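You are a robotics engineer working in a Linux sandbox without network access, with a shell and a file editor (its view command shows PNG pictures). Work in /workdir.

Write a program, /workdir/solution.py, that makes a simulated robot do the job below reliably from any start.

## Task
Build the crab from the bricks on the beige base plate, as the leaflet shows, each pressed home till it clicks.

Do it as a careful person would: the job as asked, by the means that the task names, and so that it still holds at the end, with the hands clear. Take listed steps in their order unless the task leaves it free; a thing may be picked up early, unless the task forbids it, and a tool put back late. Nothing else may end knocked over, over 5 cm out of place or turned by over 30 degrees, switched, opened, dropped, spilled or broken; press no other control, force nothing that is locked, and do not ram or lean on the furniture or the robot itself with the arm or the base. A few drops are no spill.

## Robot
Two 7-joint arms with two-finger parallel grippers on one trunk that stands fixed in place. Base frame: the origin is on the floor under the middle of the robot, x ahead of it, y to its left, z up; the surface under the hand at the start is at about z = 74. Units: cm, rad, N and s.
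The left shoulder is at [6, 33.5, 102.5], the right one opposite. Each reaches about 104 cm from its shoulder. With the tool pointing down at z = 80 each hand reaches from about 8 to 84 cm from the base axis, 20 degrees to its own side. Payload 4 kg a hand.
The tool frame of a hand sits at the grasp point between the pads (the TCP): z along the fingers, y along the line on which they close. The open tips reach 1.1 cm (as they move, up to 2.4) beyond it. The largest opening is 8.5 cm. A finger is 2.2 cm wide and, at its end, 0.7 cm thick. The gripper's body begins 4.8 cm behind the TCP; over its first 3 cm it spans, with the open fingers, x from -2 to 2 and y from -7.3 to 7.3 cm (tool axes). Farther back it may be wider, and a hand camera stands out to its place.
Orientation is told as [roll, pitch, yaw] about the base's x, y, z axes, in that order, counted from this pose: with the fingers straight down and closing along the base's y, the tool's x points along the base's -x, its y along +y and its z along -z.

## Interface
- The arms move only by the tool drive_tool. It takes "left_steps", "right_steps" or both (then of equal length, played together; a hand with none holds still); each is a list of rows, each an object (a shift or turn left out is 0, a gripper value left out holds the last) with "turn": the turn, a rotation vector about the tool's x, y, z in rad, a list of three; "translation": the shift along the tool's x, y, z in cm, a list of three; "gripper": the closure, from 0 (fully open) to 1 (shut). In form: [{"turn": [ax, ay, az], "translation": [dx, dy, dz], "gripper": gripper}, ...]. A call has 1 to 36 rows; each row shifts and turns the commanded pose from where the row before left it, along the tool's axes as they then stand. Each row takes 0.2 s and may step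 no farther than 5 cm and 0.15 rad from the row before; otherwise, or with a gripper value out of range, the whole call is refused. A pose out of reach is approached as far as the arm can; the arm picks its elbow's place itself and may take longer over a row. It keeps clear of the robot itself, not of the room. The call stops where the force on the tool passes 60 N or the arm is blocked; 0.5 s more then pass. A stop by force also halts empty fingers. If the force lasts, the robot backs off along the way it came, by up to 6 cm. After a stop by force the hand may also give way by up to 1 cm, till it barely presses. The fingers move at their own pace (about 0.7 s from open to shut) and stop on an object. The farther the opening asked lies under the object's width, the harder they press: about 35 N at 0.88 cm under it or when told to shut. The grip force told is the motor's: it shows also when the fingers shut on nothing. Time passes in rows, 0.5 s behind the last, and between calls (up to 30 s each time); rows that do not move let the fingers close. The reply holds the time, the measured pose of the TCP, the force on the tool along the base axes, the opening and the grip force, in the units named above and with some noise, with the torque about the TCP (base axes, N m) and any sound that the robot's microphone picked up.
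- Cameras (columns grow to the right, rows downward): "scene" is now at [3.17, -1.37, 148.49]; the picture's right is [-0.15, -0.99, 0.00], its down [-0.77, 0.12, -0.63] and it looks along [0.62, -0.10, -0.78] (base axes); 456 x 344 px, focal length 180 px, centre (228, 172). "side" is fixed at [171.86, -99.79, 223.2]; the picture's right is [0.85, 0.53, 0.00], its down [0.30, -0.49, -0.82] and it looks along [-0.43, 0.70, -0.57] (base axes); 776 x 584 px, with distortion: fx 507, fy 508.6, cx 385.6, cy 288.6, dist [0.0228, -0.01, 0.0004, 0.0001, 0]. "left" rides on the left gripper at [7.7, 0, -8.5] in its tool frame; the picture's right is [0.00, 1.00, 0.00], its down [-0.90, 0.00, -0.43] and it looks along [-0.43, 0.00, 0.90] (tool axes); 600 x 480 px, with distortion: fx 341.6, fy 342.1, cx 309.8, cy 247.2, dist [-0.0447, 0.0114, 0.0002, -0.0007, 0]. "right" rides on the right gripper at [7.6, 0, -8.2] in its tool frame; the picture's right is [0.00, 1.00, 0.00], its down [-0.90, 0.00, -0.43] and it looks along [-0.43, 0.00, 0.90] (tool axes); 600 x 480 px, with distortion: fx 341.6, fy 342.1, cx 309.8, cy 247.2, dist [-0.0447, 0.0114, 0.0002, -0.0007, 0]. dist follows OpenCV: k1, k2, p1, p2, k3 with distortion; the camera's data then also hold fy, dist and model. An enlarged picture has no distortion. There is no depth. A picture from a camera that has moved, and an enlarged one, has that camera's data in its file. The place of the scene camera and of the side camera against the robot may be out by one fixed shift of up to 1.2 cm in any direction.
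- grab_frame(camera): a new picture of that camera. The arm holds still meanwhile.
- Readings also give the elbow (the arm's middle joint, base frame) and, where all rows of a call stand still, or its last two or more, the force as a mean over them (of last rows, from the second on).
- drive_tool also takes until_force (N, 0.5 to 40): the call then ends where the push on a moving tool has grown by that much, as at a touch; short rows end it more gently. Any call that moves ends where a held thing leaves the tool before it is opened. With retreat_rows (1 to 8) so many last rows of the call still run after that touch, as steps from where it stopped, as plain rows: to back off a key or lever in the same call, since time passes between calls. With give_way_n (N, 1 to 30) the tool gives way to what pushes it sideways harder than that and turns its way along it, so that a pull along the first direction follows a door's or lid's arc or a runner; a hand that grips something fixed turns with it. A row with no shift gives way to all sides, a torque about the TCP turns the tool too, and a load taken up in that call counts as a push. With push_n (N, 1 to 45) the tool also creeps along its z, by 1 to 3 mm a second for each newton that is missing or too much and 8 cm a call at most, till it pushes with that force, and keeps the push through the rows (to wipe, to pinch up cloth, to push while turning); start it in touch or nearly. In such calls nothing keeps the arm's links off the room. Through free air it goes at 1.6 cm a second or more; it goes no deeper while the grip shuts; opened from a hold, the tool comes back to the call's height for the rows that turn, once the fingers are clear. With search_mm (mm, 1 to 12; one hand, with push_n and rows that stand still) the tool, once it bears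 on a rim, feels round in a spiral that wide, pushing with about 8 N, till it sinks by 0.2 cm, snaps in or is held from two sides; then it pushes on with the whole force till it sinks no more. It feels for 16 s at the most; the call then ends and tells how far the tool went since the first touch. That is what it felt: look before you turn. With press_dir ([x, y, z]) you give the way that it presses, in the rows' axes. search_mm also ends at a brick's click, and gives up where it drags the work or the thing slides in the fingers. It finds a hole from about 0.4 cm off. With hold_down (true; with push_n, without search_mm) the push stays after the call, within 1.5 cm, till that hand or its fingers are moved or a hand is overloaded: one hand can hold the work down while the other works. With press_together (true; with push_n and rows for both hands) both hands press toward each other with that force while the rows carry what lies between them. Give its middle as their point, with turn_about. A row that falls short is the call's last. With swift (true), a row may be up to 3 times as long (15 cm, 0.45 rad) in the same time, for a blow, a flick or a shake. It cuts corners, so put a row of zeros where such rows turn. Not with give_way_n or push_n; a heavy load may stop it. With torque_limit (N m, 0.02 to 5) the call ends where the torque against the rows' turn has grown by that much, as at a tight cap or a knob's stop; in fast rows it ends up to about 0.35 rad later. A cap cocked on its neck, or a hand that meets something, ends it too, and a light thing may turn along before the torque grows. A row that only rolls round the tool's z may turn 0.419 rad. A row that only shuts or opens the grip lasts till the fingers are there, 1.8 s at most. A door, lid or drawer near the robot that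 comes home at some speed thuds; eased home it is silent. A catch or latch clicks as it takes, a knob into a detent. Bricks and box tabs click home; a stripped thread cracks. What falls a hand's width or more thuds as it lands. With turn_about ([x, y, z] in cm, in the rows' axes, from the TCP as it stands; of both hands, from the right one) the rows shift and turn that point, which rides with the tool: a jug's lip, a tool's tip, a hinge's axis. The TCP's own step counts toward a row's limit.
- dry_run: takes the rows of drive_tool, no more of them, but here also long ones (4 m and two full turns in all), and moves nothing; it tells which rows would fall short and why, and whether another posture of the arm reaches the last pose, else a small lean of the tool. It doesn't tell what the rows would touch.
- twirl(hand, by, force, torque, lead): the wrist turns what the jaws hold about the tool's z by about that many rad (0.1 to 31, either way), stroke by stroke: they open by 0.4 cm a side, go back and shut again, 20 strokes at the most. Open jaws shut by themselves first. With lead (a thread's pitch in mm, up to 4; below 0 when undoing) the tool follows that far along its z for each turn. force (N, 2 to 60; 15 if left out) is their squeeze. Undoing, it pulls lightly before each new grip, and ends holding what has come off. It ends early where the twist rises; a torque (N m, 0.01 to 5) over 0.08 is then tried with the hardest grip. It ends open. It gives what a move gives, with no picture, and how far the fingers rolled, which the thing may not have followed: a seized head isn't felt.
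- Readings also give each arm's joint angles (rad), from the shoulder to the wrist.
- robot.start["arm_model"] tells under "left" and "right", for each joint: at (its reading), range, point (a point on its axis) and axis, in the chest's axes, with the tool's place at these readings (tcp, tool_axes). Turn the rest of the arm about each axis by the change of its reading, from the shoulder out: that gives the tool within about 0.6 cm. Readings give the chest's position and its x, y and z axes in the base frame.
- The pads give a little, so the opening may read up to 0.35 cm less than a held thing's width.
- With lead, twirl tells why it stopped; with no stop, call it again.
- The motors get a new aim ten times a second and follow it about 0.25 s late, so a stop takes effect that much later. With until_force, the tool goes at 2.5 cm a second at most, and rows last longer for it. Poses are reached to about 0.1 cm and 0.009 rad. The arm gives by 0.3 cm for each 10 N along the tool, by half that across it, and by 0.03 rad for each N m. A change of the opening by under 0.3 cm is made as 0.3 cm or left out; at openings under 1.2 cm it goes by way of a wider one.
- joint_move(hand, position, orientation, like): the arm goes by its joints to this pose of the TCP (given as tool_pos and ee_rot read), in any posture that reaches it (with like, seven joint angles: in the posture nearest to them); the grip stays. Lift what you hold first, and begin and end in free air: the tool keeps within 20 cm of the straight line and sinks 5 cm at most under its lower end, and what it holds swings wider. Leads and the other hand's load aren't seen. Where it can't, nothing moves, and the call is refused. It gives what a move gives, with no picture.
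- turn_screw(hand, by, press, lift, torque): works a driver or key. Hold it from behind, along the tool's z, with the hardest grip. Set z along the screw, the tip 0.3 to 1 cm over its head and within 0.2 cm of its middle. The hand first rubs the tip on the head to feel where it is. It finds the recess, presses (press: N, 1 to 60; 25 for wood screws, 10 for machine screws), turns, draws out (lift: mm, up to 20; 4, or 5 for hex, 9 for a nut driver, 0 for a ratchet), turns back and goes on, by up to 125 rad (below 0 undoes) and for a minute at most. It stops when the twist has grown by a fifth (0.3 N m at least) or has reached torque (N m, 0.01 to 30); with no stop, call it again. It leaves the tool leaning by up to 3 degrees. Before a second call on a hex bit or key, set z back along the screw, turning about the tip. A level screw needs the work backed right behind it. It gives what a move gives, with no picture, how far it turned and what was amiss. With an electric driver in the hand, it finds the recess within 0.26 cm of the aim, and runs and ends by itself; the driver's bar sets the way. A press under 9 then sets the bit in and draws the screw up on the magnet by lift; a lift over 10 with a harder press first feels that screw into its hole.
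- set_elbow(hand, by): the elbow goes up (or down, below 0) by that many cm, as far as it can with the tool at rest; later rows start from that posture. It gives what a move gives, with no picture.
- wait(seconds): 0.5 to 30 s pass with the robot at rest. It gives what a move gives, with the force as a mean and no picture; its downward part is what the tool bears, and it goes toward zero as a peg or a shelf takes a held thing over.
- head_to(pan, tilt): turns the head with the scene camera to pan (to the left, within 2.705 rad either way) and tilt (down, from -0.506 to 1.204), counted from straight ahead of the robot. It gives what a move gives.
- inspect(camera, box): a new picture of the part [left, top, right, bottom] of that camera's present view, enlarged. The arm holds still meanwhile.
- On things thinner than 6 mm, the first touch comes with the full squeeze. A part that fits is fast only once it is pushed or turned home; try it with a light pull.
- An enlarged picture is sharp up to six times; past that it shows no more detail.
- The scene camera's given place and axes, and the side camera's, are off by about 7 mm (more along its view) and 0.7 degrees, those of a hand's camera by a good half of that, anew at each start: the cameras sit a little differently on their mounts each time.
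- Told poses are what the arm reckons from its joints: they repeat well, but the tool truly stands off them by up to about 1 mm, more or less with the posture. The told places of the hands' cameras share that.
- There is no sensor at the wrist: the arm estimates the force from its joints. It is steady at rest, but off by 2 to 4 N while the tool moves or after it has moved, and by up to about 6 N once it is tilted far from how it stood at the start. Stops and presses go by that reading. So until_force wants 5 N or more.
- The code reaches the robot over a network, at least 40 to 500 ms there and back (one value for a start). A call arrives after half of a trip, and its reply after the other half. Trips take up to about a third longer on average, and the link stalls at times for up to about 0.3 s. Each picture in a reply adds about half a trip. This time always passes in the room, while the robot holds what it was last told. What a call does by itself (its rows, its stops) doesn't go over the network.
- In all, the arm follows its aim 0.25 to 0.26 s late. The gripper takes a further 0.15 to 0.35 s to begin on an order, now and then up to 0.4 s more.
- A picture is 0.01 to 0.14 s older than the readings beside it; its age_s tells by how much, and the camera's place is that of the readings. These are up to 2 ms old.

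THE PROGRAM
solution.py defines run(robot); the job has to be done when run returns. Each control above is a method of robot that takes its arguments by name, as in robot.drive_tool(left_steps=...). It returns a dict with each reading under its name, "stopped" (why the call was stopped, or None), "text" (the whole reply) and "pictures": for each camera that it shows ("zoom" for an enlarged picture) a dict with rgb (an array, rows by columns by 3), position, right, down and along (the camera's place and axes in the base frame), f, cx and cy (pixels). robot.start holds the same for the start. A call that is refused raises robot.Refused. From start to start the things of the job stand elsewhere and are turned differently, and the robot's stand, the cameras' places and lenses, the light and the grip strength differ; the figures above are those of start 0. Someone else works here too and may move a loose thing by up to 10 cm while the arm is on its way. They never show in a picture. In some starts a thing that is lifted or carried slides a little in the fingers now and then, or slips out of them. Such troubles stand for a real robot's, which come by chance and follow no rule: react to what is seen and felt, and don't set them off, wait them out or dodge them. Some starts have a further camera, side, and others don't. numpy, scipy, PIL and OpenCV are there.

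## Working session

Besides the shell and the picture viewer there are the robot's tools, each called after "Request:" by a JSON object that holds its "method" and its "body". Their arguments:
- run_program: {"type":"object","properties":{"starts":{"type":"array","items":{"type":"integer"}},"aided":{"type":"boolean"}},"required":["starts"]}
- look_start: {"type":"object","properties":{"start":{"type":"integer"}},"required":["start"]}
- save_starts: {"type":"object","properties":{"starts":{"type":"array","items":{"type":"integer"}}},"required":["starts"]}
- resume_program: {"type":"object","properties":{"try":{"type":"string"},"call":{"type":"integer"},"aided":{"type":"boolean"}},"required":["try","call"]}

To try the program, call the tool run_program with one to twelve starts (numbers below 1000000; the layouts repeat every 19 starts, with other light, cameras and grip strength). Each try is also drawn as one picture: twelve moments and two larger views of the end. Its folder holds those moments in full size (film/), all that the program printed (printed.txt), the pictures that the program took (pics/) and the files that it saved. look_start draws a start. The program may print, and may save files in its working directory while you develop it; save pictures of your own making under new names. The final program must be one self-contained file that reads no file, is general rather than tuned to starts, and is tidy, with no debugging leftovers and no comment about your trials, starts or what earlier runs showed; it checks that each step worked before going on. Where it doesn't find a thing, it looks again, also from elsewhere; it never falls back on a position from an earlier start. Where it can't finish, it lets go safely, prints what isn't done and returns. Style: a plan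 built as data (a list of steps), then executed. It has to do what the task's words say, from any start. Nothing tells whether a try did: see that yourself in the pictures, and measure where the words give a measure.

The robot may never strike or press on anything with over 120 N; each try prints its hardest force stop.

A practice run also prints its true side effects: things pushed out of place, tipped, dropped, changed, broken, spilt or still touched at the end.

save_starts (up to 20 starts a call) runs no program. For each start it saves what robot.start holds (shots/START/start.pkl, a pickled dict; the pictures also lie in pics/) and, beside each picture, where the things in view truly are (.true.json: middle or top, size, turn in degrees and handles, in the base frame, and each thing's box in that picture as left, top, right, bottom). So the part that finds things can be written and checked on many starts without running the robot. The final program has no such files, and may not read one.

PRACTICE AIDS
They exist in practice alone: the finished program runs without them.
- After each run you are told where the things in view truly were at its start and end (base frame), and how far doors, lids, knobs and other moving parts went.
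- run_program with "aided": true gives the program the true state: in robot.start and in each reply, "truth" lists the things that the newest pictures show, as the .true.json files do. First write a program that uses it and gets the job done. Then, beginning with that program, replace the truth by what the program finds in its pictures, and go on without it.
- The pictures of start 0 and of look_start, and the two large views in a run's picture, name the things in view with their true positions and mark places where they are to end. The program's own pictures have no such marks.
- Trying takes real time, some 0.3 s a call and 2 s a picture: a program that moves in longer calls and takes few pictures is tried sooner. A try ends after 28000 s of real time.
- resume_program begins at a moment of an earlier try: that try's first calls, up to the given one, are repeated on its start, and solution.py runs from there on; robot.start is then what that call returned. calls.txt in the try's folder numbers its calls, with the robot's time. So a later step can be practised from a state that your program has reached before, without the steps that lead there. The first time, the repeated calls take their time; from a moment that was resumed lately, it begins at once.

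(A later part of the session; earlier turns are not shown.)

```bash
cd /workdir && cat src/3_hand* src/4_scene*
```

```text
# ------------------------------------------------------------------ the arms

FINGERS_DOWN = pose(rotation=np.diag([-1.0, 1.0, -1.0]))
MAX_WIDTH = 8.5
WRIST_LENGTH, ARM_LENGTH = 31.0, 72.6
REST_PLACE = np.array([50.0, 36.0])                         # of a hand that waits: ahead, and to its own side
USUAL_JOINTS = [-0.3, 0.55, -0.9, 1.45, 0.45, 1.35, 2.5]    # the elbow out, the wrist near its stop


def tip_length(width):
    """How far the fingertips reach beyond the TCP at this opening."""
    return np.sqrt(5.715 ** 2 - (width / 2 - 0.55) ** 2) - 3.34


def hand_hulls(width, margin=0.0):
    """Convex pieces (tool axes) that enclose the pads, the links and the palm."""
    tip, half = tip_length(width), width / 2
    pad = [(half - margin, tip + margin / 2), (half + 0.75 + margin, tip + margin / 2),
           (half + 1.5 + margin, tip - 1.2), (half + 2.0 + margin, tip - 3.9), (half - margin, tip - 3.9)]
    links = [(half + 0.3 - margin, tip - 3.7), (half + 2.3 + margin, tip - 3.7), (half + 4.2 + margin, tip - 4.0),
             (half / 2 + 5.3 + margin, -8), (1.2 - margin, -8), (min(half, 1.6) - margin, -5.2)]
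    hulls = [[(x, side * y, z) for x in (-depth - margin / 2, depth + margin / 2) for y, z in outline]
             for side in (1, -1) for outline, depth in ((pad, 1.1), (links, 1.45))]
    return hulls + [[(x, y, z) for x in (-2, 2) for y in (-4, 4) for z in (-4.8, -8)]]


def upright(x, y, z, yaw):
    """The pose of a tool that points straight down; at yaw 0 its camera is on the robot's side."""
    return flat(x, y, z, yaw) @ FINGERS_DOWN


class Hand:
    def __init__(self, robot, name):
        self.robot, self.name, self.side = robot, name, 1 if name == 'left' else -1
        self.readings = robot.start
        self.shoulder = np.add(robot.start['chest position'], robot.start['arm_model'][name]['point'][1])
        self.aim = self.tool
        self.correction, self.table = np.eye(4), TABLE_HEIGHT
        picture = robot.grab_frame(camera=name)['pictures'][name]
        axes = np.array([picture['right'], picture['down'], picture['along']]).T
        self.mount = np.linalg.inv(self.tool) @ pose(picture['position'], Rotation.from_matrix(axes).as_matrix())
        self.box = [0, 0, *picture['rgb'].shape[1::-1]]
        self.calibrated = self.parked = False
        self.sounds = []    # the clicks of bricks going home and the pops of bricks coming loose
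        self.idle_force = self.force
        if self.readings[name + '_joint angles'][6] < 0:
            self.settle()

    @property
    def tool(self):
        rotation = Rotation.from_euler('xyz', self.readings[self.name + '_ee_rot']).as_matrix()
        return pose(self.readings[self.name + '_tool_pos'], rotation) @ FINGERS_DOWN

    @property
    def width(self):
        return self.readings[self.name + '_width']

    @property
    def force(self):
        return np.array(self.readings[self.name + '_wrist_force'])

    @property
    def fell_short(self):
        return 'out of reach' in self.readings['text']

    def outward(self, position):
        way = np.r_[position[:2] - self.shoulder[:2], 0]
        return way / np.linalg.norm(way)

    def bearing(self, position):
        way = self.outward(position)
        return np.arctan2(way[1], way[0])

    def winding(self, T):
        """How far the wrist is turned away from its stop at the tool pose T."""
        return (self.side * (yaw_of(T @ FINGERS_DOWN) - self.bearing(T[:3, 3])) + 0.35) % (2 * np.pi) - 0.35

    def slack(self, T):
        """By how much the arm could stretch farther at the tool pose T."""
        return ARM_LENGTH - np.linalg.norm(T[:3, 3] - WRIST_LENGTH * T[:3, 2] - self.shoulder)

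    def reaches(self, T):
        """Whether the tool pose T is clear of the other hand, and within the arm's length and its wrist's ranges."""
        if np.linalg.norm(T[:2, 3] - REST_PLACE * (1, -self.side)) < 24:
            return False
        out = self.outward(T[:3, 3])
        leans_out, leans_across = T[:3, 2] @ out, self.side * T[:3, 2] @ np.cross(out, UP)
        return self.slack(T) > 0 and 0.1 < self.winding(T) < 5.6 and -0.35 < leans_out < 0.7 and leans_across > -0.62

    def stands_at(self, T):
        return np.linalg.norm(step_between(self.tool, T) * (1, 1, 1, 10, 10, 10)) < 2

    def facing_out(self, x, y, z, lean=0.0, winding=0.4):
        """An easy tool pose with the camera toward the shoulder and the fingers leant outward."""
        T = upright(x, y, z, self.bearing(np.array([x, y])) + self.side * winding)
        return nudged(T, np.r_[0, 0, 0, lean * np.cross(self.outward(T[:3, 3]), UP)])

    def call(self, control, **arguments):
        """Works a control of the robot, and listens meanwhile."""
        reply = control(**arguments)
        self.sounds += re.findall('click|pop', str(reply.get('heard', '')))
        return reply

    def has_clicked(self, since):
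        """Whether the latest sound, beyond so many that were heard before, is a click."""
        return self.sounds[since:][-1:] == ['click']

    def drive(self, rows, **options):
        """Runs rows; True unless the call was stopped."""
        self.parked = False
        for first in range(0, len(rows), 36):
            steps = {self.name + '_steps': rows[first:first + 36]}
            self.readings = self.call(self.robot.drive_tool, **steps, **options)
            if self.readings['stopped'] or self.fell_short:
                self.aim = self.tool
                return not self.readings['stopped']
        return True

    def settle(self):
        """Rises and takes the arm's usual posture, from which the wrist has its whole turn before it."""
        self.move(at_height(self.aim, max(self.aim[2, 3], self.table + 20)))
        with contextlib.suppress(self.robot.Refused):
            self.readings = self.call(self.robot.joint_move, hand=self.name, position=[50, 24 * self.side, 102],
                                      orientation=[0, 0, 0], like=USUAL_JOINTS)
        self.aim = self.tool

    def line(self, A, B, pace):
        """Tool poses from A to B; the wrist turns the way that does not pass its stop."""
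        yaws = [self.bearing(T[:3, 3]) + self.side * self.winding(T) for T in (A, B)]
        leans = [turn_vector(T[:3, :3] @ upright(0, 0, 0, yaw)[:3, :3].T) for T, yaw in zip((A, B), yaws)]
        count = int(max(np.linalg.norm(B[:3, 3] - A[:3, 3]) / pace,
                        (abs(yaws[1] - yaws[0]) + np.linalg.norm(leans[1] - leans[0])) / 0.14)) + 1
        return [nudged(upright(*state[:4]), np.r_[0, 0, 0, state[4:]]) for state in
                np.linspace(np.r_[A[:3, 3], yaws[0], leans[0]], np.r_[B[:3, 3], yaws[1], leans[1]], count + 1)[1:]]

    def move(self, *stages, width=None, pace=4.0, rest=0, **options):
        """Goes through the stages: tool poses, or openings to wait for. width is taken on the way."""
        rows = []
        for stage in stages:
            if np.isscalar(stage):
                rows.append({'gripper': closure(stage)})
                continue
            for T in self.line(self.aim, stage, pace):
                step = np.linalg.inv(self.aim) @ T
                rows.append({'translation': step[:3, 3].tolist(), 'turn': turn_vector(step[:3, :3]).tolist()})
                self.aim = T
        if width is not None:
            rows[0]['gripper'] = closure(width)
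        return self.drive(rows + [{}] * rest, **options)

    def aim_for(self, goal):
        """The aim that brings the tool to a goal nearby, allowing for how far it now stands off its aim."""
        step = step_between(self.tool, goal)
        return nudged(self.aim, np.r_[step[:3], step[3:] * (np.linalg.norm(step[3:]) > 0.006)])

    def feel(self, goal, beyond, force=5.0):
        """Comes straight down on the goal and at most this far beyond it; True if it met something."""
        aim, self.idle_force = self.aim_for(goal), self.force
        over, end = at_height(aim, self.aim[2, 3] - 0.1), shifted(aim, -beyond * UP)
        return not self.move(over, end, pace=0.35, until_force=force)

    def loaded(self, aim, depth, sag=0.39):
        """The aim lowered against a support, and drawn back by as much as the arm then sags and leans outward."""
        out = self.outward(aim[:3, 3])
        return nudged(aim, -depth * np.r_[UP + sag * out, 0.012 * np.cross(out, UP)])

    def push(self, limit, travel=1.0):
        """Pushes down till the force or the travel is reached, or a little past a click; then eases off."""
        stand, heard = self.tool, len(self.sounds)
        for _ in range(9):
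            force, drift = self.force - self.idle_force, step_between(stand, self.tool)
            if self.has_clicked(heard):
                limit = min(limit, force[2] + 9)
            if force[2] > limit - 3 or -drift[2] > travel:
                break
            steer = np.r_[0.01 * force[:2] - 0.4 * drift[:2], 0, -0.5 * drift[3:5], 0]
            deeper = self.loaded(nudged(self.aim, steer), min((limit - force[2]) / 14, 0.7))
            if not self.move(deeper, pace=0.4, rest=2):
                break
        self.move(at_height(stand, self.tool[2, 3] - 0.1), pace=1.5)

    def look(self):
        picture = self.call(self.robot.inspect, camera=self.name, box=self.box)['pictures']['zoom']
        return View(picture, self.mount, self.correction, hand_hulls(self.width, 0.12 if self.calibrated else 0.6))


def closure(width):
    return float(np.clip(1 - width / MAX_WIDTH, 0, 1))

# ------------------------------------------------------------------ what is where

MAP_CELL = 0.5


def gap(points, thing):
    """The least distance from the points to the box about a thing; below 0 inside it."""
    half = thing.kind.shape.size * (1, 1, 0.5)
    outside = abs(apply(np.linalg.inv(thing.pose), points) - half[2] * UP) - half
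    return (np.linalg.norm(np.maximum(outside, 0), axis=1) + np.minimum(outside.max(axis=1), 0)).min()


def footprint(thing, margin=0.0):
    """Points all over the ground that a thing covers."""
    xs, ys = (np.linspace(-h, h, int(2 * h) + 2) for h in thing.kind.shape.size[:2] + margin)
    return apply(thing.pose, [(x, y, 0) for x in xs for y in ys])


def map_cells(points):
    return (np.asarray(points)[..., :2] - AREA_LOW) / MAP_CELL


def map_spots(mask):
    return AREA_LOW + MAP_CELL * np.argwhere(mask)[:, ::-1]


def look_up(grid, points):
    cells = np.clip(np.rint(map_cells(points)).astype(int), 0, np.array(grid.shape[::-1]) - 1)
    return grid[cells[..., 1], cells[..., 0]]


def room_about(mask):
    return np.minimum(distances_to(mask) * MAP_CELL, 20)


def is_gone(view, brick):
    """Whether a view shows most of a brick's place, and bare table there."""
    suits, unseen = suitability(view, [brick])
    return suits < -0.2 and unseen < 0.6


class Scene:
    """What the cameras have shown so far: the work, the loose bricks and the bare table."""

    def __init__(self, work=None):
        self.work, self.built, self.bricks = work, [], []
        self.work_lost = False      # it may have turned by any angle
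        self.searched = []          # places where a stray was not
        # Maps: table seen bare, places under known things, all within the table's edges, and all that is no obstacle.
        self.bare, self.known, self.top, self.table = np.zeros((4, *(AREA_SIZE[::-1] / MAP_CELL).astype(int)), bool)
        self.to_low = self.to_tall = room_about(self.table)

    def parts(self):
        return alone(PLATE) + [Thing(step.kind, seat_of(step)) for step in self.built]

    def work_things(self):
        return [] if self.work is None else placed(self.parts(), self.work)

    def things(self):
        return self.work_things() + self.bricks

    def bricks_of(self, kind):
        return [brick for brick in self.bricks if brick.kind is kind]

    def forget(self, place, but=()):
        self.bricks = [brick for brick in self.bricks if apart(brick.pose, place) > 1 or any(brick is b for b in but)]

    def update(self, view, z, held=()):
        """Takes in a view; returns the things that it showed."""
        seen, twist = [], np.pi if self.work_lost and self.built else 0.6 + self.work_lost
        work = find_work(view, self.parts(), z, self.work, held, twist)
        if work is not None and view.shows(apply(work, PLATE.shape.studs)).mean() > (0.7 if self.work_lost else 0.4):
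            self.work, self.work_lost = work, False
            seen.append(Thing(PLATE, work))
        self.chart_table(view, z, self.work_things() if seen else [])
        found = [brick for brick in find_bricks(view, z, [*self.work_things(), *held])
                 if look_up(self.top, brick.pose[:3, 3])]
        kept = [brick for brick in self.bricks
                if all(gap(footprint(brick) + UP, new) > 0 for new in found) and not is_gone(view, brick)]
        self.bricks = kept + found
        self.chart_table(view, z, found)
        return seen + found

    def chart_table(self, view, z, things):
        """Whatever amid the table top is neither table nor a known thing counts as an obstacle."""
        chart = Chart(view, z, AREA_LOW, AREA_SIZE, MAP_CELL)
        self.bare |= opened(chart.labels == TABLE, 3)
        for thing in things:
            self.known |= grown(filled(chart.cells(thing), self.known.shape), 1)
        if self.bare.any():
            index = cv2.connectedComponents((self.bare | self.known).astype(np.uint8))[1]
            largest = self.bare & (index == np.bincount(index[self.bare]).argmax())
            self.top = filled(np.argwhere(largest)[:, ::-1], index.shape)
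            self.table = self.top & (self.bare | self.known)
            obstacles = self.top & ~self.table
            self.to_low, self.to_tall = room_about(opened(obstacles, 5)), room_about(opened(obstacles, 15))

    def clearance(self, points, z, but=None):
        """How near these points of a hand come to anything on the table."""
        gaps = [gap(points, thing) for thing in self.things()
                if thing is not but and np.linalg.norm(thing.pose[:2, 3] - points[0, :2]) < 30]
        low_points = points[points[:, 2] < z + 3]
        return min(*gaps, look_up(self.to_tall, points).min(), look_up(self.to_low, low_points).min(initial=9))

    def free_room(self, things):
        """For each map cell: how far it lies from these things, obstacles and the table's edge."""
        taken = ~cv2.morphologyEx(self.table.astype(np.uint8), cv2.MORPH_CLOSE, np.ones((5, 5))).astype(bool)
        for thing in things:
            taken |= filled(map_cells(footprint(thing)), taken.shape)
        return room_about(taken)

    def odd_place(self, views, colour, z):
        """Where the views show most of a colour that no known thing accounts for; None if there is no such place."""
        marks = [(unexplained(view, colour, self.things()) > 0.9).astype(np.uint8) for view in views]
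        votes = sum(Chart(view, z + 1, AREA_LOW, AREA_SIZE, MAP_CELL, mark).labels == 1
                    for view, mark in zip(views, marks))
        votes = cv2.blur((votes * self.table).astype(np.float32), (5, 5))
        spots = [spot for spot in map_spots(votes > 0.15)
                 if all(np.linalg.norm(spot - old[:2]) > 4 for old in self.searched)]
        return np.r_[spots[look_up(votes, spots).argmax()], z] if spots else None

    def top_along(self, A, B, margin):
        """The height of the tallest thing that a hand passes within a margin between two poses."""
        path = np.linspace(A[:3, 3], B[:3, 3], 30)
        return max((thing.pose[2, 3] + thing.kind.shape.size[2] for thing in self.things()
                    if gap(np.c_[path[:, :2], np.full(30, thing.pose[2, 3])], thing) < margin), default=-np.inf)


def calibrate(views, work, z):
    """The camera's true pose on its mount; None if the views show too little.

    A camera that sits nearer or farther than told shows things at another size, so that is tried out first.
    """
    def sightings(correction):
        for view in views:
            view.correct(correction)
        return [Scene(work).update(view, z) for view in views]

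    def evidence(correction):
        return sum(fit([view], alone(kind), T, level(0.1, 0.1, 0.005, 0.01)).evidence
                   for view, seen in zip(views, sightings(correction)) for kind, T in seen)

    best = max((pose((0, 0, depth)) for depth in np.linspace(-1.75, 1.75, 6)), key=evidence)
    for _ in range(6):
        last, best = best, reconcile(views, sightings(best), z)
        if best is None or np.linalg.norm((best - last)[:3, 3]) < 0.05:
            break
    return best


def reconcile(views, sightings, z):
    """The camera's pose on its mount with which all views agree best on where the things that they showed stand."""
    things, marks = [], []
    for view, seen in zip(views, sightings):
        for thing in seen:
            shape, others = thing.kind.shape, [other for other in seen if other is not thing]
            T = fit([view], alone(thing.kind), thing.pose, level(1, 0.5, 0.02, 0.1), blockers=others).pose
            same = [i for i, other in enumerate(things) if other.kind is thing.kind and apart(other.pose, T) < 2.5]
            index = same[0] if same else len(things)
            if index == len(things):
                things.append(Thing(thing.kind, T))
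            twist = yaw_of(things[index].pose) - yaw_of(T)
            T = T @ flat(0, 0, 0, twist if thing.kind is BLACK_ROUND else twist - wrap(twist, thing.kind.period))
            points = np.vstack([shape.outer[::1 + len(shape.outer) // 8], shape.studs[::3]])
            points = points[view.shows(apply(T, points))]
            marks.append((view, index, points, view.project(apply(T, points))[0]))
    counts = np.bincount([index for _, index, _, _ in marks], minlength=1)
    if sum(len(points) for _, index, points, _ in marks if counts[index] > 1) < 60:
        return None

    def misfit(x):
        correction, places = nudged(np.eye(4), x[:6]), x[6:].reshape(-1, 3)
        poses = [flat(px, py, z, yaw) for px, py, yaw in places]
        errors = [view.project(apply(poses[index], points), view.told @ correction)[0] - uv
                  for view, index, points, uv in marks]
        return np.r_[np.concatenate(errors).ravel(), x[:3] / 0.5, x[3:6] / 0.007]

    guess = np.concatenate([np.zeros(6)] + [np.r_[T[:2, 3], yaw_of(T)] for _, T in things])
    return nudged(np.eye(4), least_squares(misfit, guess, loss='soft_l1', x_scale='jac').x[:6])
```

```bash
cd /workdir && cat src/5_grips*; sed -n 1,330p src/6_job.py
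```

```text
# ------------------------------------------------------------------ gripping

TIP_HEIGHT = 0.7      # of the fingertips over the underside of a gripped brick
FINGER_PLAY = 1.3     # by which the open fingers are wider than what they are to grip
GRIP_WIDTH = MAX_WIDTH - FINGER_PLAY   # the most that is gripped
STUD_SPAN = PITCH + 2 * STUD_R         # across two rows of studs
LOOK_BACK = 9.0       # how far a hand stands off a brick to look at it
LEANS = (-0.62, 1.2)  # how far a hand can lean over the table; above 0 its camera is on the upper side

# tool: the hand's pose; brick: the brick's pose that goes with it; width: of what is gripped.
Grip = namedtuple('Grip', 'tool brick width')


def hand_points(width):
    """Points (tool axes) on the parts of a hand that may meet something beside a brick."""
    tip, half = tip_length(width), width / 2
    corners = np.array([(0, 0), (0.75, 0), (1.4, -1.2), (1.9, -3.5), (4.0, -4.0)]) + (half, tip)
    outline = np.vstack([np.linspace(a, b, 4) for a, b in zip(corners, corners[1:])])
    fingers = [(x, side * y, z) for x in (-1.1, 0, 1.1) for side in (1, -1) for y, z in outline]
    camera = [(x, y, -6.5) for x in (5, 8, 11) for y in (-2.5, 0, 2.5)]
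    body = [(x, y, z) for z, r in ((-4.8, 2), (-8, 4), (-12, 4.6), (-16, 4.6)) for x in (-r, r) for y in (-3, 0, 3)]
    return np.array(fingers + camera + body)


def hold_pose(kind, spin, slide=0.0):
    """The tool's pose in a brick's axes, and the width that it grips."""
    width = 2 * kind.shape.size[int(abs(np.cos(spin)) > 0.5)]
    return upright(kind.hold + slide, 0, TIP_HEIGHT + tip_length(width), spin), width


def stud_hold_pose(spin):
    """The same for a grip on the studs."""
    return upright(0, 0, BRICK_H + tip_length(STUD_SPAN) - 0.08, spin), STUD_SPAN


def press_places(kind):
    """Where the shut fingertips press a brick (its axes): over its middle first, then toward either end.

    A sloped brick has no studs over its middle, so the fingertips bear on it with their edge.
    """
    x, _, top = kind.shape.size
    if kind is RED_LONG_SLOPE:
        return np.array([(1.1, 0, BRICK_H - 0.33), (1.8, 0, BRICK_H - 0.61), (-1.4, 0, top)])
    if kind.hold:
        return np.array([(0.92, 0, BRICK_H), (1.5, 0, BRICK_H - 0.32), (-0.4, 0, top)])
    return np.array([(side * max(x - PITCH, 0), 0, top) for side in (0, 1, -1)])


def open_press_place(step, plan):
    """A place for pressing a step's brick that the higher bricks leave open, or None."""
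    higher = [Thing(other.kind, seat_of(other)) for other in plan if other.layer > step.layer]
    fingers = apply(upright(0, 0, tip_length(0), 0), hand_points(0))
    return next((place for place in press_places(step.kind)
                 if all(gap(apply(seat_of(step), place + fingers), other) > 0.6 for other in higher)), None)


def likenesses(brick):
    """The poses at which a brick looks just as it lies."""
    return [brick.pose @ flat(0, 0, 0, yaw) for yaw in np.arange(0, 2 * np.pi - 0.01, brick.kind.period)]


def nearest_likeness(brick, T):
    """That pose of the brick whose heading is nearest to T's."""
    if brick.kind is BLACK_ROUND:
        return brick.pose @ flat(0, 0, 0, yaw_of(T) - yaw_of(brick.pose))
    return min(likenesses(brick), key=lambda like: abs(wrap(yaw_of(like) - yaw_of(T))))


def lies_on(brick, seat):
    """Whether a brick is in its seat or rests on the studs right over it."""
    offset = step_between(shifted(seat, STUD_H / 2 * UP), nearest_likeness(brick, seat))
    return (abs(offset) < (0.4, 0.4, STUD_H, 0.08, 0.08, 0.1)).all()


def backed(tool, by):
    return tool @ pose((0, 0, -by))


def leaned(hand, grip):
    """The grip with the fingers leant outward as far as the arm needs to reach it; None if it cannot."""
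    tip = tip_length(grip.width)
    point, axis = apply(grip.tool, (0, 0, tip)), np.cross(hand.outward(grip.tool[:3, 3]), UP)
    for lean in np.arange(0, 0.7, 0.02):
        rotation = turn(lean * axis) @ grip.tool[:3, :3]
        dip = ((grip.width + FINGER_PLAY) / 2 + 0.75) * abs(rotation[2, 1]) + 1.1 * abs(rotation[2, 0])
        tool = backed(pose(point + max(0, hand.table + dip + 0.1 - point[2]) * UP, rotation), tip)
        if min(hand.slack(tool), hand.slack(backed(tool, LOOK_BACK))) > 0:
            return grip._replace(tool=tool) if hand.reaches(tool) else None
    return None


def resting(held):
    """The best way to set a held brick down: what is then left to do, and the tool's pose over the spot.

    The brick goes upright if the hand can lean far enough for it to fall that way; otherwise it is
    stood on a side, from where one or two more grips right it.
    """
    shape, options = held.kind.shape, []
    # Each way to lie: the brick's axis that points up, the work left, and how far it may fall into place.
    ways = [(UP, 0, 0.8 * np.arctan(shape.size[:2] @ abs(held.pose[1, 1::-1]))), (-UP, 6, 0.8)]
    ways += [(sign * np.eye(3)[axis], 2 + 2 * (2 * shape.size[1 - axis] > GRIP_WIDTH) + 0.1 * shape.size[axis], 0.1)
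             for axis, sign in ((0, 1), (0, -1), (1, 1), (1, -1)) if not (held.kind.hold and (axis, sign) == (0, -1))]
    for up, work, may_fall in ways:
        x, y, z = held.pose[:3, :3] @ up
        fall = np.clip(np.arctan2(x, -z), *LEANS) - np.arctan2(x, -z)
        rotation = Rotation.align_vectors([UP], [up])[0].as_matrix() @ held.pose[:3, :3].T @ turn((0, fall, 0))
        options.append((work + abs(fall) + 7 * (abs(fall) > may_fall) + 20 * (abs(y) > 0.7), pose(rotation=rotation)))
    work, tool = min(options, key=lambda option: option[0])
    middle, points = apply(tool @ held.pose, shape.size * UP / 2), apply(tool @ held.pose, shape.outer)
    return work, shifted(tool, -np.r_[middle[:2], points[:, 2].min()])


def righting_grips(brick):
    """Grips on a brick in any attitude, with costs: low if they hold well and then leave the brick upright."""
    kind, shape, T = brick.kind, brick.kind.shape, brick.pose
    if kind is BLACK_ROUND:
        T = T @ flat(0, 0, 0, np.arctan2(-T[2, 0], T[2, 1]))
    if not kind.hold and kind is not BLACK_ROUND and tilt_of(T) < 0.3:
        for hold, width in map(stud_hold_pose, (0, np.pi)):
            yield 0.6, Grip(T @ hold, T, width)
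    skin, normals, areas = shape.skin(np.random.default_rng(0), 800)
    for axis, sign, lean in itertools.product(range(3), (1, -1), (LEANS[0], -0.4, 0, 0.3)):
        y, width = sign * T[:3, axis], shape.size[axis] * (2 if axis < 2 else 1)
        if abs(y[2]) > 0.65 or width > GRIP_WIDTH:
            continue
        x = np.cross(UP, y) / np.linalg.norm(y[:2])
        centred = pose(apply(T, shape.size * UP / 2), np.c_[x, y, np.cross(x, y)] @ turn((0, lean, 0)))
        for aside, depth in itertools.product((-2.4, -1.2, -0.6, 0, 0.6, 1.2, 2.4), (-1.0, -0.4, 0.2, 0.8)):
            tool = centred @ pose((aside, 0, depth - tip_length(width)))
            held = Thing(kind, np.linalg.inv(tool) @ T)
            points = apply(held.pose, skin)
            under_pad = (abs(points[:, 0]) < 1.0) & (points[:, 2] < tip_length(width) - 0.1)
            hold = min(areas[under_pad & (side * normals[:, axis] > 0.85)].sum() for side in (1, -1))
            if hold > 0.6:
                work, rest = resting(held)
                if apply(rest, hand_points(width + FINGER_PLAY))[:, 2].min() > 0.2:
                    awkward = 0.5 * abs(lean) + abs(y[2]) + 0.3 * (1 + rest[2, 2]) + 0.15 * abs(aside) + (axis == 2)
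                    yield work + awkward - 0.5 * min(hold, 2.5), Grip(tool, T, width)


# ------------------------------------------------------------------ the job

ATTEMPTS = 12         # at one step, before the job is given up
# How a brick feels for its studs: how far to each side, in how many lines, how much turned, and where it stops.
SWEEPS = [(0.28, 7, 0, 0), (0.38, 9, 0.012, 0), (0.38, 9, -0.012, 0.7)]
# From where a hand surveys the table: ahead, to its own side, height, lean, and how far the place may vary.
STANDS = [(54, 34, 32, 0.0, 0.3), (56, 20, 24, 0.0, 1), (72, 28, 24, 0.2, -1), (70, 8, 24, 0.3, 1)]


class Setback(Exception):
    """Something went otherwise than planned; the step starts again from a fresh look."""


class Stuck(Exception):
    """The job cannot be finished."""


class Job:
    def __init__(self, robot):
        self.hands = [Hand(robot, 'right'), Hand(robot, 'left')]
        self.builder, self.scene = self.hands[0], Scene()
        self.hand_over = None
        self.holder = self.held = None      # the hand with a brick, and that brick in the tool's axes
        self.held_width = 0.0               # the opening at which it was gripped
        self.strays = []                    # bricks that do not stand on the table, each where it was last known
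        self.setbacks = 0                   # so far in the present step
        self.random = np.random.default_rng(0)

    def choose(self, options):
        """Of (cost, choice) pairs the cheapest; after setbacks other good ones get their chance too."""
        doubt = 0.15 * min(max(self.setbacks - 1, 0), 4)
        return min(options, key=lambda option: option[0] + doubt * self.random.normal(), default=(np.inf, None))

    # -------------------------------------------------- getting about

    def travel(self, hand, goal, width=None):
        """Takes a hand to the goal, over everything on the way, with the other hand out of it."""
        for other in self.hands:
            if other is not hand:
                self.park(other)
        self.pass_over(hand, goal, width)

    def pass_over(self, hand, goal, width=None):
        start = hand.aim
        path = self.carrying_path(goal) if hand is self.holder else self.empty_path(hand, goal)
        arrived = hand.move(*path, goal, width=width, pace=4.5, rest=1)
        self.check_hold(came_from=start)
        if not arrived or not hand.stands_at(goal):
            hand.settle()
            raise Setback('the %s hand did not get where it was sent' % hand.name)

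    def ceiling(self, hand, A, B):
        """The height that the fingers and their load keep above between two tool poses."""
        margin = 7.5 + 8 * max(np.linalg.norm(T[:2, 2]) for T in (A, B))
        return max(self.scene.top_along(A, B, margin), hand.table + 2) + 1

    def empty_path(self, hand, goal):
        """Open fingers leave and come along their own axis, unless they lie nearly level."""
        height = self.ceiling(hand, hand.aim, goal) + 2.3
        return [at_height(T, height) if T[2, 2] > -0.7 else backed(T, (T[2, 3] - height) / T[2, 2])
                for T in (hand.aim, goal) if T[2, 3] < height - 0.05]

    def carrying_path(self, goal):
        """A brick is carried no higher than it must be, so that it would not fall far."""
        hand = self.holder
        poses = [hand.aim, *hand.line(hand.aim, goal, 4.0)]
        corners = apply(self.held.pose, self.held.kind.shape.corners)
        below = 0.1 - min((corners @ T[2, :3]).min() for T in poses)
        needs = [self.ceiling(hand, A, B) + below for A, B in zip(poses[:1] + poses, poses[1:] + poses[-1:])]
        heights = np.minimum(np.maximum.accumulate(needs), np.maximum.accumulate(needs[::-1])[::-1])
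        return [at_height(T, height) for T, height in zip(poses, heights)]

    def check_hold(self, came_from=None):
        """Notes a brick that has left the fingers; it lies some way back, as the hand takes time to stop."""
        hand = self.holder
        if hand and hand.width < self.held_width - 0.3:
            hand.move(0)
            self.held_width = hand.width
        if hand and hand.width < 1.0:
            back = np.zeros(3) if came_from is None else (came_from - hand.tool)[:3, 3]
            back *= 6 / max(np.linalg.norm(back), 12)
            self.strays.append(Thing(self.held.kind, shifted(hand.tool @ self.held.pose, back)))
            self.holder = self.held = None
            raise Setback('the %s slipped out of the fingers' % self.strays[-1].kind.name)

    def park(self, hand):
        if not hand.parked:
            winding = np.clip(hand.winding(hand.aim), 0.3, 5.4)
            self.pass_over(hand, hand.facing_out(*REST_PLACE * (1, hand.side), hand.table + 20, winding=winding))
            hand.parked = True

    def look(self, hand):
        view = hand.look()
        held = [Thing(self.held.kind, view.tool @ self.held.pose)] if hand is self.holder else []
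        return view, self.scene.update(view, hand.table, held)

    def look_from(self, hand, T):
        """Looks from a tool pose, drawn toward the shoulder if it is out of reach."""
        T = shifted(T, hand.outward(T[:3, 3]) * min(hand.slack(T) - 1, 0))
        self.travel(hand, T, width=None if hand is self.holder else MAX_WIDTH)
        return self.look(hand)

    def look_round(self, hand, place, height, offset):
        """Views of a place from three sides."""
        windings = sorted((0.5, 2.6, 4.7), reverse=bool(hand.winding(hand.aim) > 2.6))
        poses = [hand.facing_out(*place[:2], hand.table + height, winding=winding) for winding in windings]
        return [self.look_from(hand, shifted(T, -offset * T[:3, 0]))[0] for T in poses]

    def survey(self, stands=STANDS):
        """Each hand looks over its half of the table; after a setback, from other places."""
        shift = self.random.uniform(-8, 8) if self.setbacks else 0
        return [self.look_from(hand, hand.facing_out(x, (y + sway * shift) * hand.side, hand.table + z, lean))[0]
                for hand in sorted(self.hands, key=lambda hand: hand.parked) for x, y, z, lean, sway in stands]

    # -------------------------------------------------- getting ready

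    def get_ready(self):
        self.survey(STANDS if self.setbacks else STANDS[1:2])
        if self.scene.work is None:
            raise Setback('the base plate is not to be seen')
        self.builder = min(self.hands, key=lambda hand: np.linalg.norm(hand.shoulder - self.scene.work[:3, 3]))
        for hand in sorted(self.hands, key=lambda hand: hand.parked):
            if not hand.calibrated:
                self.tune(hand)
        self.scene = Scene(self.scene.work)
        self.survey()

    def tune(self, hand):
        """Feels the table's height, and finds how the hand's camera sits from views all round one place."""
        own = [brick.pose[:3, 3] for brick in self.scene.bricks if brick.pose[1, 3] * hand.side > 0]
        by_bricks = own and hand is not self.builder and self.setbacks < 2
        place = np.median(own, axis=0) if by_bricks else self.scene.work[:3, 3]
        place = place - hand.outward(place) * max(np.linalg.norm((place - hand.shoulder)[:2]) - 63, 0)
        room = self.scene.free_room(self.scene.things())
        spots = map_spots(room >= min(3.5, room.max()))
        spot = spots[np.linalg.norm(spots - (place - 5 * hand.outward(place))[:2], axis=1).argmin()]
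        self.travel(hand, hand.facing_out(*spot, TABLE_HEIGHT + 5.5), width=1.0)
        if not hand.feel(hand.tool, 5) or abs(hand.tool[2, 3] - tip_length(hand.width) - TABLE_HEIGHT) > 0.8:
            raise Setback('the table was not to be felt')
        hand.table = hand.tool[2, 3] - tip_length(hand.width)
        views = self.look_round(hand, place, 16 + 5 * (self.setbacks % 2), 4)
        correction = calibrate(views, self.scene.work, hand.table)
        if correction is None:
            raise Setback('the %s camera showed too little to steer by' % hand.name)
        hand.correction, hand.calibrated = correction, True

    # -------------------------------------------------- the plate

    def look_at_work(self):
        """Finds the work anew, from higher up and all over the table if need be."""
        hand, last = self.builder, self.scene.work
        for height, winding in ((14, np.clip(hand.winding(hand.aim), 0.3, 5.4)), (22, 0.4)):
            T = hand.facing_out(*last[:2, 3], hand.table + height, winding=winding)
            if any(thing.kind is PLATE for thing in self.look_from(hand, shifted(T, -3 * T[:3, 0]))[1]):
                return
            self.scene.work_lost = True
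        self.survey()
        if self.scene.work_lost:
            raise Setback('the base plate is not to be seen')

    def plate_slack(self, work):
        """How much reach the builder has to spare for the steps to come, with the work at this pose."""
        tools = [work @ seat_of(step) @ hold_pose(step.kind, 0)[0] for step in PLAN if step not in self.scene.built]
        return min(self.builder.slack(backed(tool, 5)) for tool in tools)

    def lay_out(self):
        """Brings the plate well within the builder's reach and settles on a place for handing bricks over."""
        for _ in range(4):
            work, goal = self.scene.work, self.plate_goal()
            sweep = [Thing(PLATE, shifted(work, t * (goal - work)[:3, 3])) for t in np.linspace(0, 1, 5)]
            self.hand_over = self.hand_over_place(sweep[-1])
            if apart(goal, work) < 1:
                return
            while in_way := [brick for brick in self.scene.bricks
                             if min(gap(footprint(brick) + 0.5 * UP, plate) for plate in sweep) < 0.8]:
                self.set_aside(in_way[0], sweep)
            self.drag_plate(goal)
        if self.plate_slack(self.scene.work) < 0:
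            raise Setback('the base plate is out of reach')

    def plate_goal(self):
        work, room = self.scene.work, self.scene.free_room([])
        if self.plate_slack(work) > 1.5 and look_up(room, footprint(Thing(PLATE, work), -1)).min() > 0:
            return work
        options = []
        for shift in itertools.product(np.arange(-20.0, 13), np.arange(-12.0, 13), [0]):
            plate = Thing(PLATE, shifted(work, shift))
            if look_up(room, apply(plate.pose, PLATE.shape.corners)).min() > 1:
                nearness = [max(0, 3 - gap(footprint(brick) + 0.5 * UP, plate))
                            for brick in self.scene.bricks if apart(brick.pose, plate.pose) < 20]
                strain = max(0, 4 - self.plate_slack(plate.pose))
                options.append((np.linalg.norm(shift) + sum(nearness) + 8 * strain, plate.pose))
        return self.choose(options)[1] if options else work

    def hand_over_place(self, plate):
        """A stretch of table beside the plate that both hands reach, as a thing to keep free."""
        room = self.scene.free_room([plate])
        spots = map_spots(room > 0)
        farthest = np.max([np.linalg.norm(spots - hand.shoulder[:2], axis=1) for hand in self.hands], axis=0)
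        merit = np.minimum(look_up(room, spots), 6) - np.maximum(farthest - 66, 0) - 0.01 * farthest
        return Thing(HAND_OVER, flat(*spots[merit.argmax()], self.builder.table, 0))

    def drag_plate(self, goal):
        """Draws the work along the table with the fingertips pressed on it; set apart, they keep it from turning."""
        hand, options = self.builder, []
        self.look_at_work()
        way = (goal - self.scene.work)[:3, 3] * (1, 1, 0)
        places = [(self.scene.work @ pose((x * PITCH, y * PITCH, 0)), PLATE, width)
                  for x in (-2, 0, 2) for y in range(-3, 4) for width in (3 * PITCH - 0.7, 0)]
        places += [(T, kind, 0) for kind, T in self.scene.work_things()[1:] if len(kind.shape.studs) >= 8]
        for (T, kind, width), spin in itertools.product(places, np.arange(4) * np.pi / 2):
            grip = leaned(hand, Grip(T @ upright(0, 0, kind.shape.size[2] + tip_length(width), spin), T, width))
            if grip and hand.reaches(shifted(grip.tool, way)):
                room = self.scene.clearance(apply(shifted(grip.tool, 0.8 * UP), hand_points(width)), hand.table)
                lean, skew = abs(grip.tool[2, :2])
                cost = 0.3 * apart(T, self.scene.work) + 0.05 * hand.winding(grip.tool) + 5 * lean + 20 * skew
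                if room > 0.3:
                    options.append((cost - 0.5 * width, grip))
        if not options:
            raise Stuck('the work offers no place to draw it by')
        tool, _, width = self.choose(options)[1]
        self.travel(hand, shifted(tool, 1.2 * UP), width=width)
        if hand.feel(tool, 1):
            hand.move(shifted(hand.aim, way), pace=0.5, push_n=9)
        hand.move(shifted(hand.aim, 3 * UP), rest=1)
        hand.aim = hand.tool
        self.look_at_work()

    # -------------------------------------------------- fetching bricks

    def room_for(self, hand, grip, brick=None):
        return self.scene.clearance(apply(grip.tool, hand_points(grip.width + FINGER_PLAY)), hand.table, brick)

    def building_grip(self, step, brick):
        """An upright grip with which the builder can take the brick straight to its seat, or None."""
        hand, options = self.builder, []
        for spin, T in itertools.product((0, np.pi), likenesses(brick)):
            hold, width = hold_pose(step.kind, spin)
            grip, seated = Grip(T @ hold, T, width), self.scene.work @ seat_of(step) @ hold
            if hand.reaches(seated) and hand.reaches(backed(grip.tool, LOOK_BACK)):
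                room = self.room_for(hand, grip, brick)
                if room > 0.1:
                    off_plate = apart(seated @ hand.mount, self.scene.work)
                    turning = abs(hand.winding(seated) - hand.winding(grip.tool))
                    options.append((0.2 * off_plate + 0.2 * turning - 3 * min(room, 0.8), grip))
        return self.choose(options)[1]

    def fetching_grip(self, bricks):
        """The hand, the brick and the grip with which one of these bricks is lifted most safely."""
        options = []
        for hand, brick in itertools.product(self.hands, bricks):
            kind, (x, y, _) = brick.kind, brick.kind.shape.size
            slides = (0, -0.3) if kind.hold else (0, -0.3, 0.3)
            holds = [(spin, slide * x) for spin in (0, np.pi) for slide in slides]
            if not kind.hold and y < x < 3.3:
                holds += [(np.pi / 2, 0), (-np.pi / 2, 0)]
            poses = likenesses(brick) if kind.period < np.pi else [brick.pose]
            for T, (spin, slide) in itertools.product(poses, holds):
                hold, width = hold_pose(kind, spin, slide=slide)
                grip = leaned(hand, Grip(T @ hold, T, width))
                if grip:
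                    room, (lean, skew) = self.room_for(hand, grip, brick), abs(grip.tool[2, :2])
                    turning = abs(hand.winding(grip.tool) - hand.winding(hand.aim))
                    effort = width + turning + 4 * (hand is not self.builder)
                    askew = 6 * skew + 20 * max(skew - 0.15, 0) + 2 * lean + 0.5 * abs(slide)
                    options.append((askew + 0.05 * effort - 4 * min(room, 0.6) + 10 * (room < 0), (hand, brick, grip)))
        if not options:
            raise Stuck('the %s lies out of reach' % bricks[0].kind.name)
        return self.choose(options)[1]

    def look_closely(self, hand, brick, grip):
        """Looks at a brick from over its grip; returns the grip fitted to where the brick truly lies."""
        self.travel(hand, backed(grip.tool, LOOK_BACK), width=min(grip.width + FINGER_PLAY + 1, MAX_WIDTH))
        view, seen = self.look(hand)
        if all(apart(thing.pose, brick.pose) > 1.5 for thing in seen):
            # Glare may hide a brick's colour, but not its edges.
            spins = brick.kind is not BLACK_ROUND
            result = fit([view], alone(brick.kind), brick.pose, level(1, 0.1, 0.005, 0.3 * spins), 0.6, 0.15 * spins)
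            if min(result.outline, result.support) > 0.55:
                seen = [Thing(brick.kind, result.pose)]
        for found in seen:
            if found.kind is brick.kind and apart(found.pose, brick.pose) < 1.5:
                T = nearest_likeness(found, grip.brick)
                T = at_height(T, np.clip(T[2, 3], hand.table - 0.1, hand.table + 0.1))
                if abs(wrap(yaw_of(T) - yaw_of(grip.brick))) < 0.2:
                    return Grip(T @ np.linalg.inv(grip.brick) @ grip.tool, T, grip.width)
        self.scene.forget(brick.pose, seen)
        if suitability(view, [brick])[0] > 0.3 and all(apart(thing.pose, brick.pose) > 3 for thing in seen):
            self.strays.append(brick)
        raise Setback('the %s is not where it was seen' % brick.kind.name)

    def pick(self, hand, brick, grip):
        grip = self.look_closely(hand, brick, grip)
        self.grasp(hand, brick.kind, grip)
        self.scene.forget(grip.brick)

    def shift_grip_to_studs(self):
        """Lets go of a brick's sides, which has left it centred, and sets the fingertips on it beside the studs."""
        hand, kind, brick = self.holder, self.held.kind, self.holder.tool @ self.held.pose
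        opening = STUD_SPAN + 0.42
        grip = Grip(at_height(hand.tool, brick[2, 3] + BRICK_H + tip_length(opening)), brick, STUD_SPAN)
        self.holder = self.held = None
        self.scene.bricks.append(Thing(kind, brick))
        hand.move(hand.width + 0.7, shifted(hand.aim_for(grip.tool), 1.1 * UP), opening, pace=1.5)
        hand.feel(grip.tool, 0.7)
        sunk = (grip.tool - hand.tool)[2, 3]
        if not -0.27 < sunk < 0.4:
            hand.move(backed(hand.aim, 3))
            raise Setback('the fingertips missed the top of the %s' % kind.name)
        if sunk > 0.16:     # over the rounded rim
            hand.move(shifted(hand.aim, sunk * UP), rest=1)
        self.close_on(hand, kind, grip)
        self.scene.forget(brick)

    def grasp(self, hand, kind, grip):
        """Lowers the open fingers to either side of a brick, or of its studs, and shuts them."""
        opening = min(grip.width + FINGER_PLAY, MAX_WIDTH)
        nearest = apply(np.linalg.inv(grip.tool) @ grip.brick, kind.shape.outer)[:, 2].min()
        over = 0.8 + tip_length(opening) - nearest
        hand.move(backed(grip.tool, over), width=opening, rest=2)
        for _ in range(3):
            aim = hand.aim_for(grip.tool)
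            if not hand.move(backed(aim, over - 0.2), aim, pace=0.5, until_force=8):
                hand.move(backed(hand.aim, 4))
                raise Setback('the fingers met something beside the %s' % kind.name)
            if grip.width != STUD_SPAN or abs((grip.tool - hand.tool)[2, 3]) < 0.05:
                break
        self.close_on(hand, kind, grip)
```

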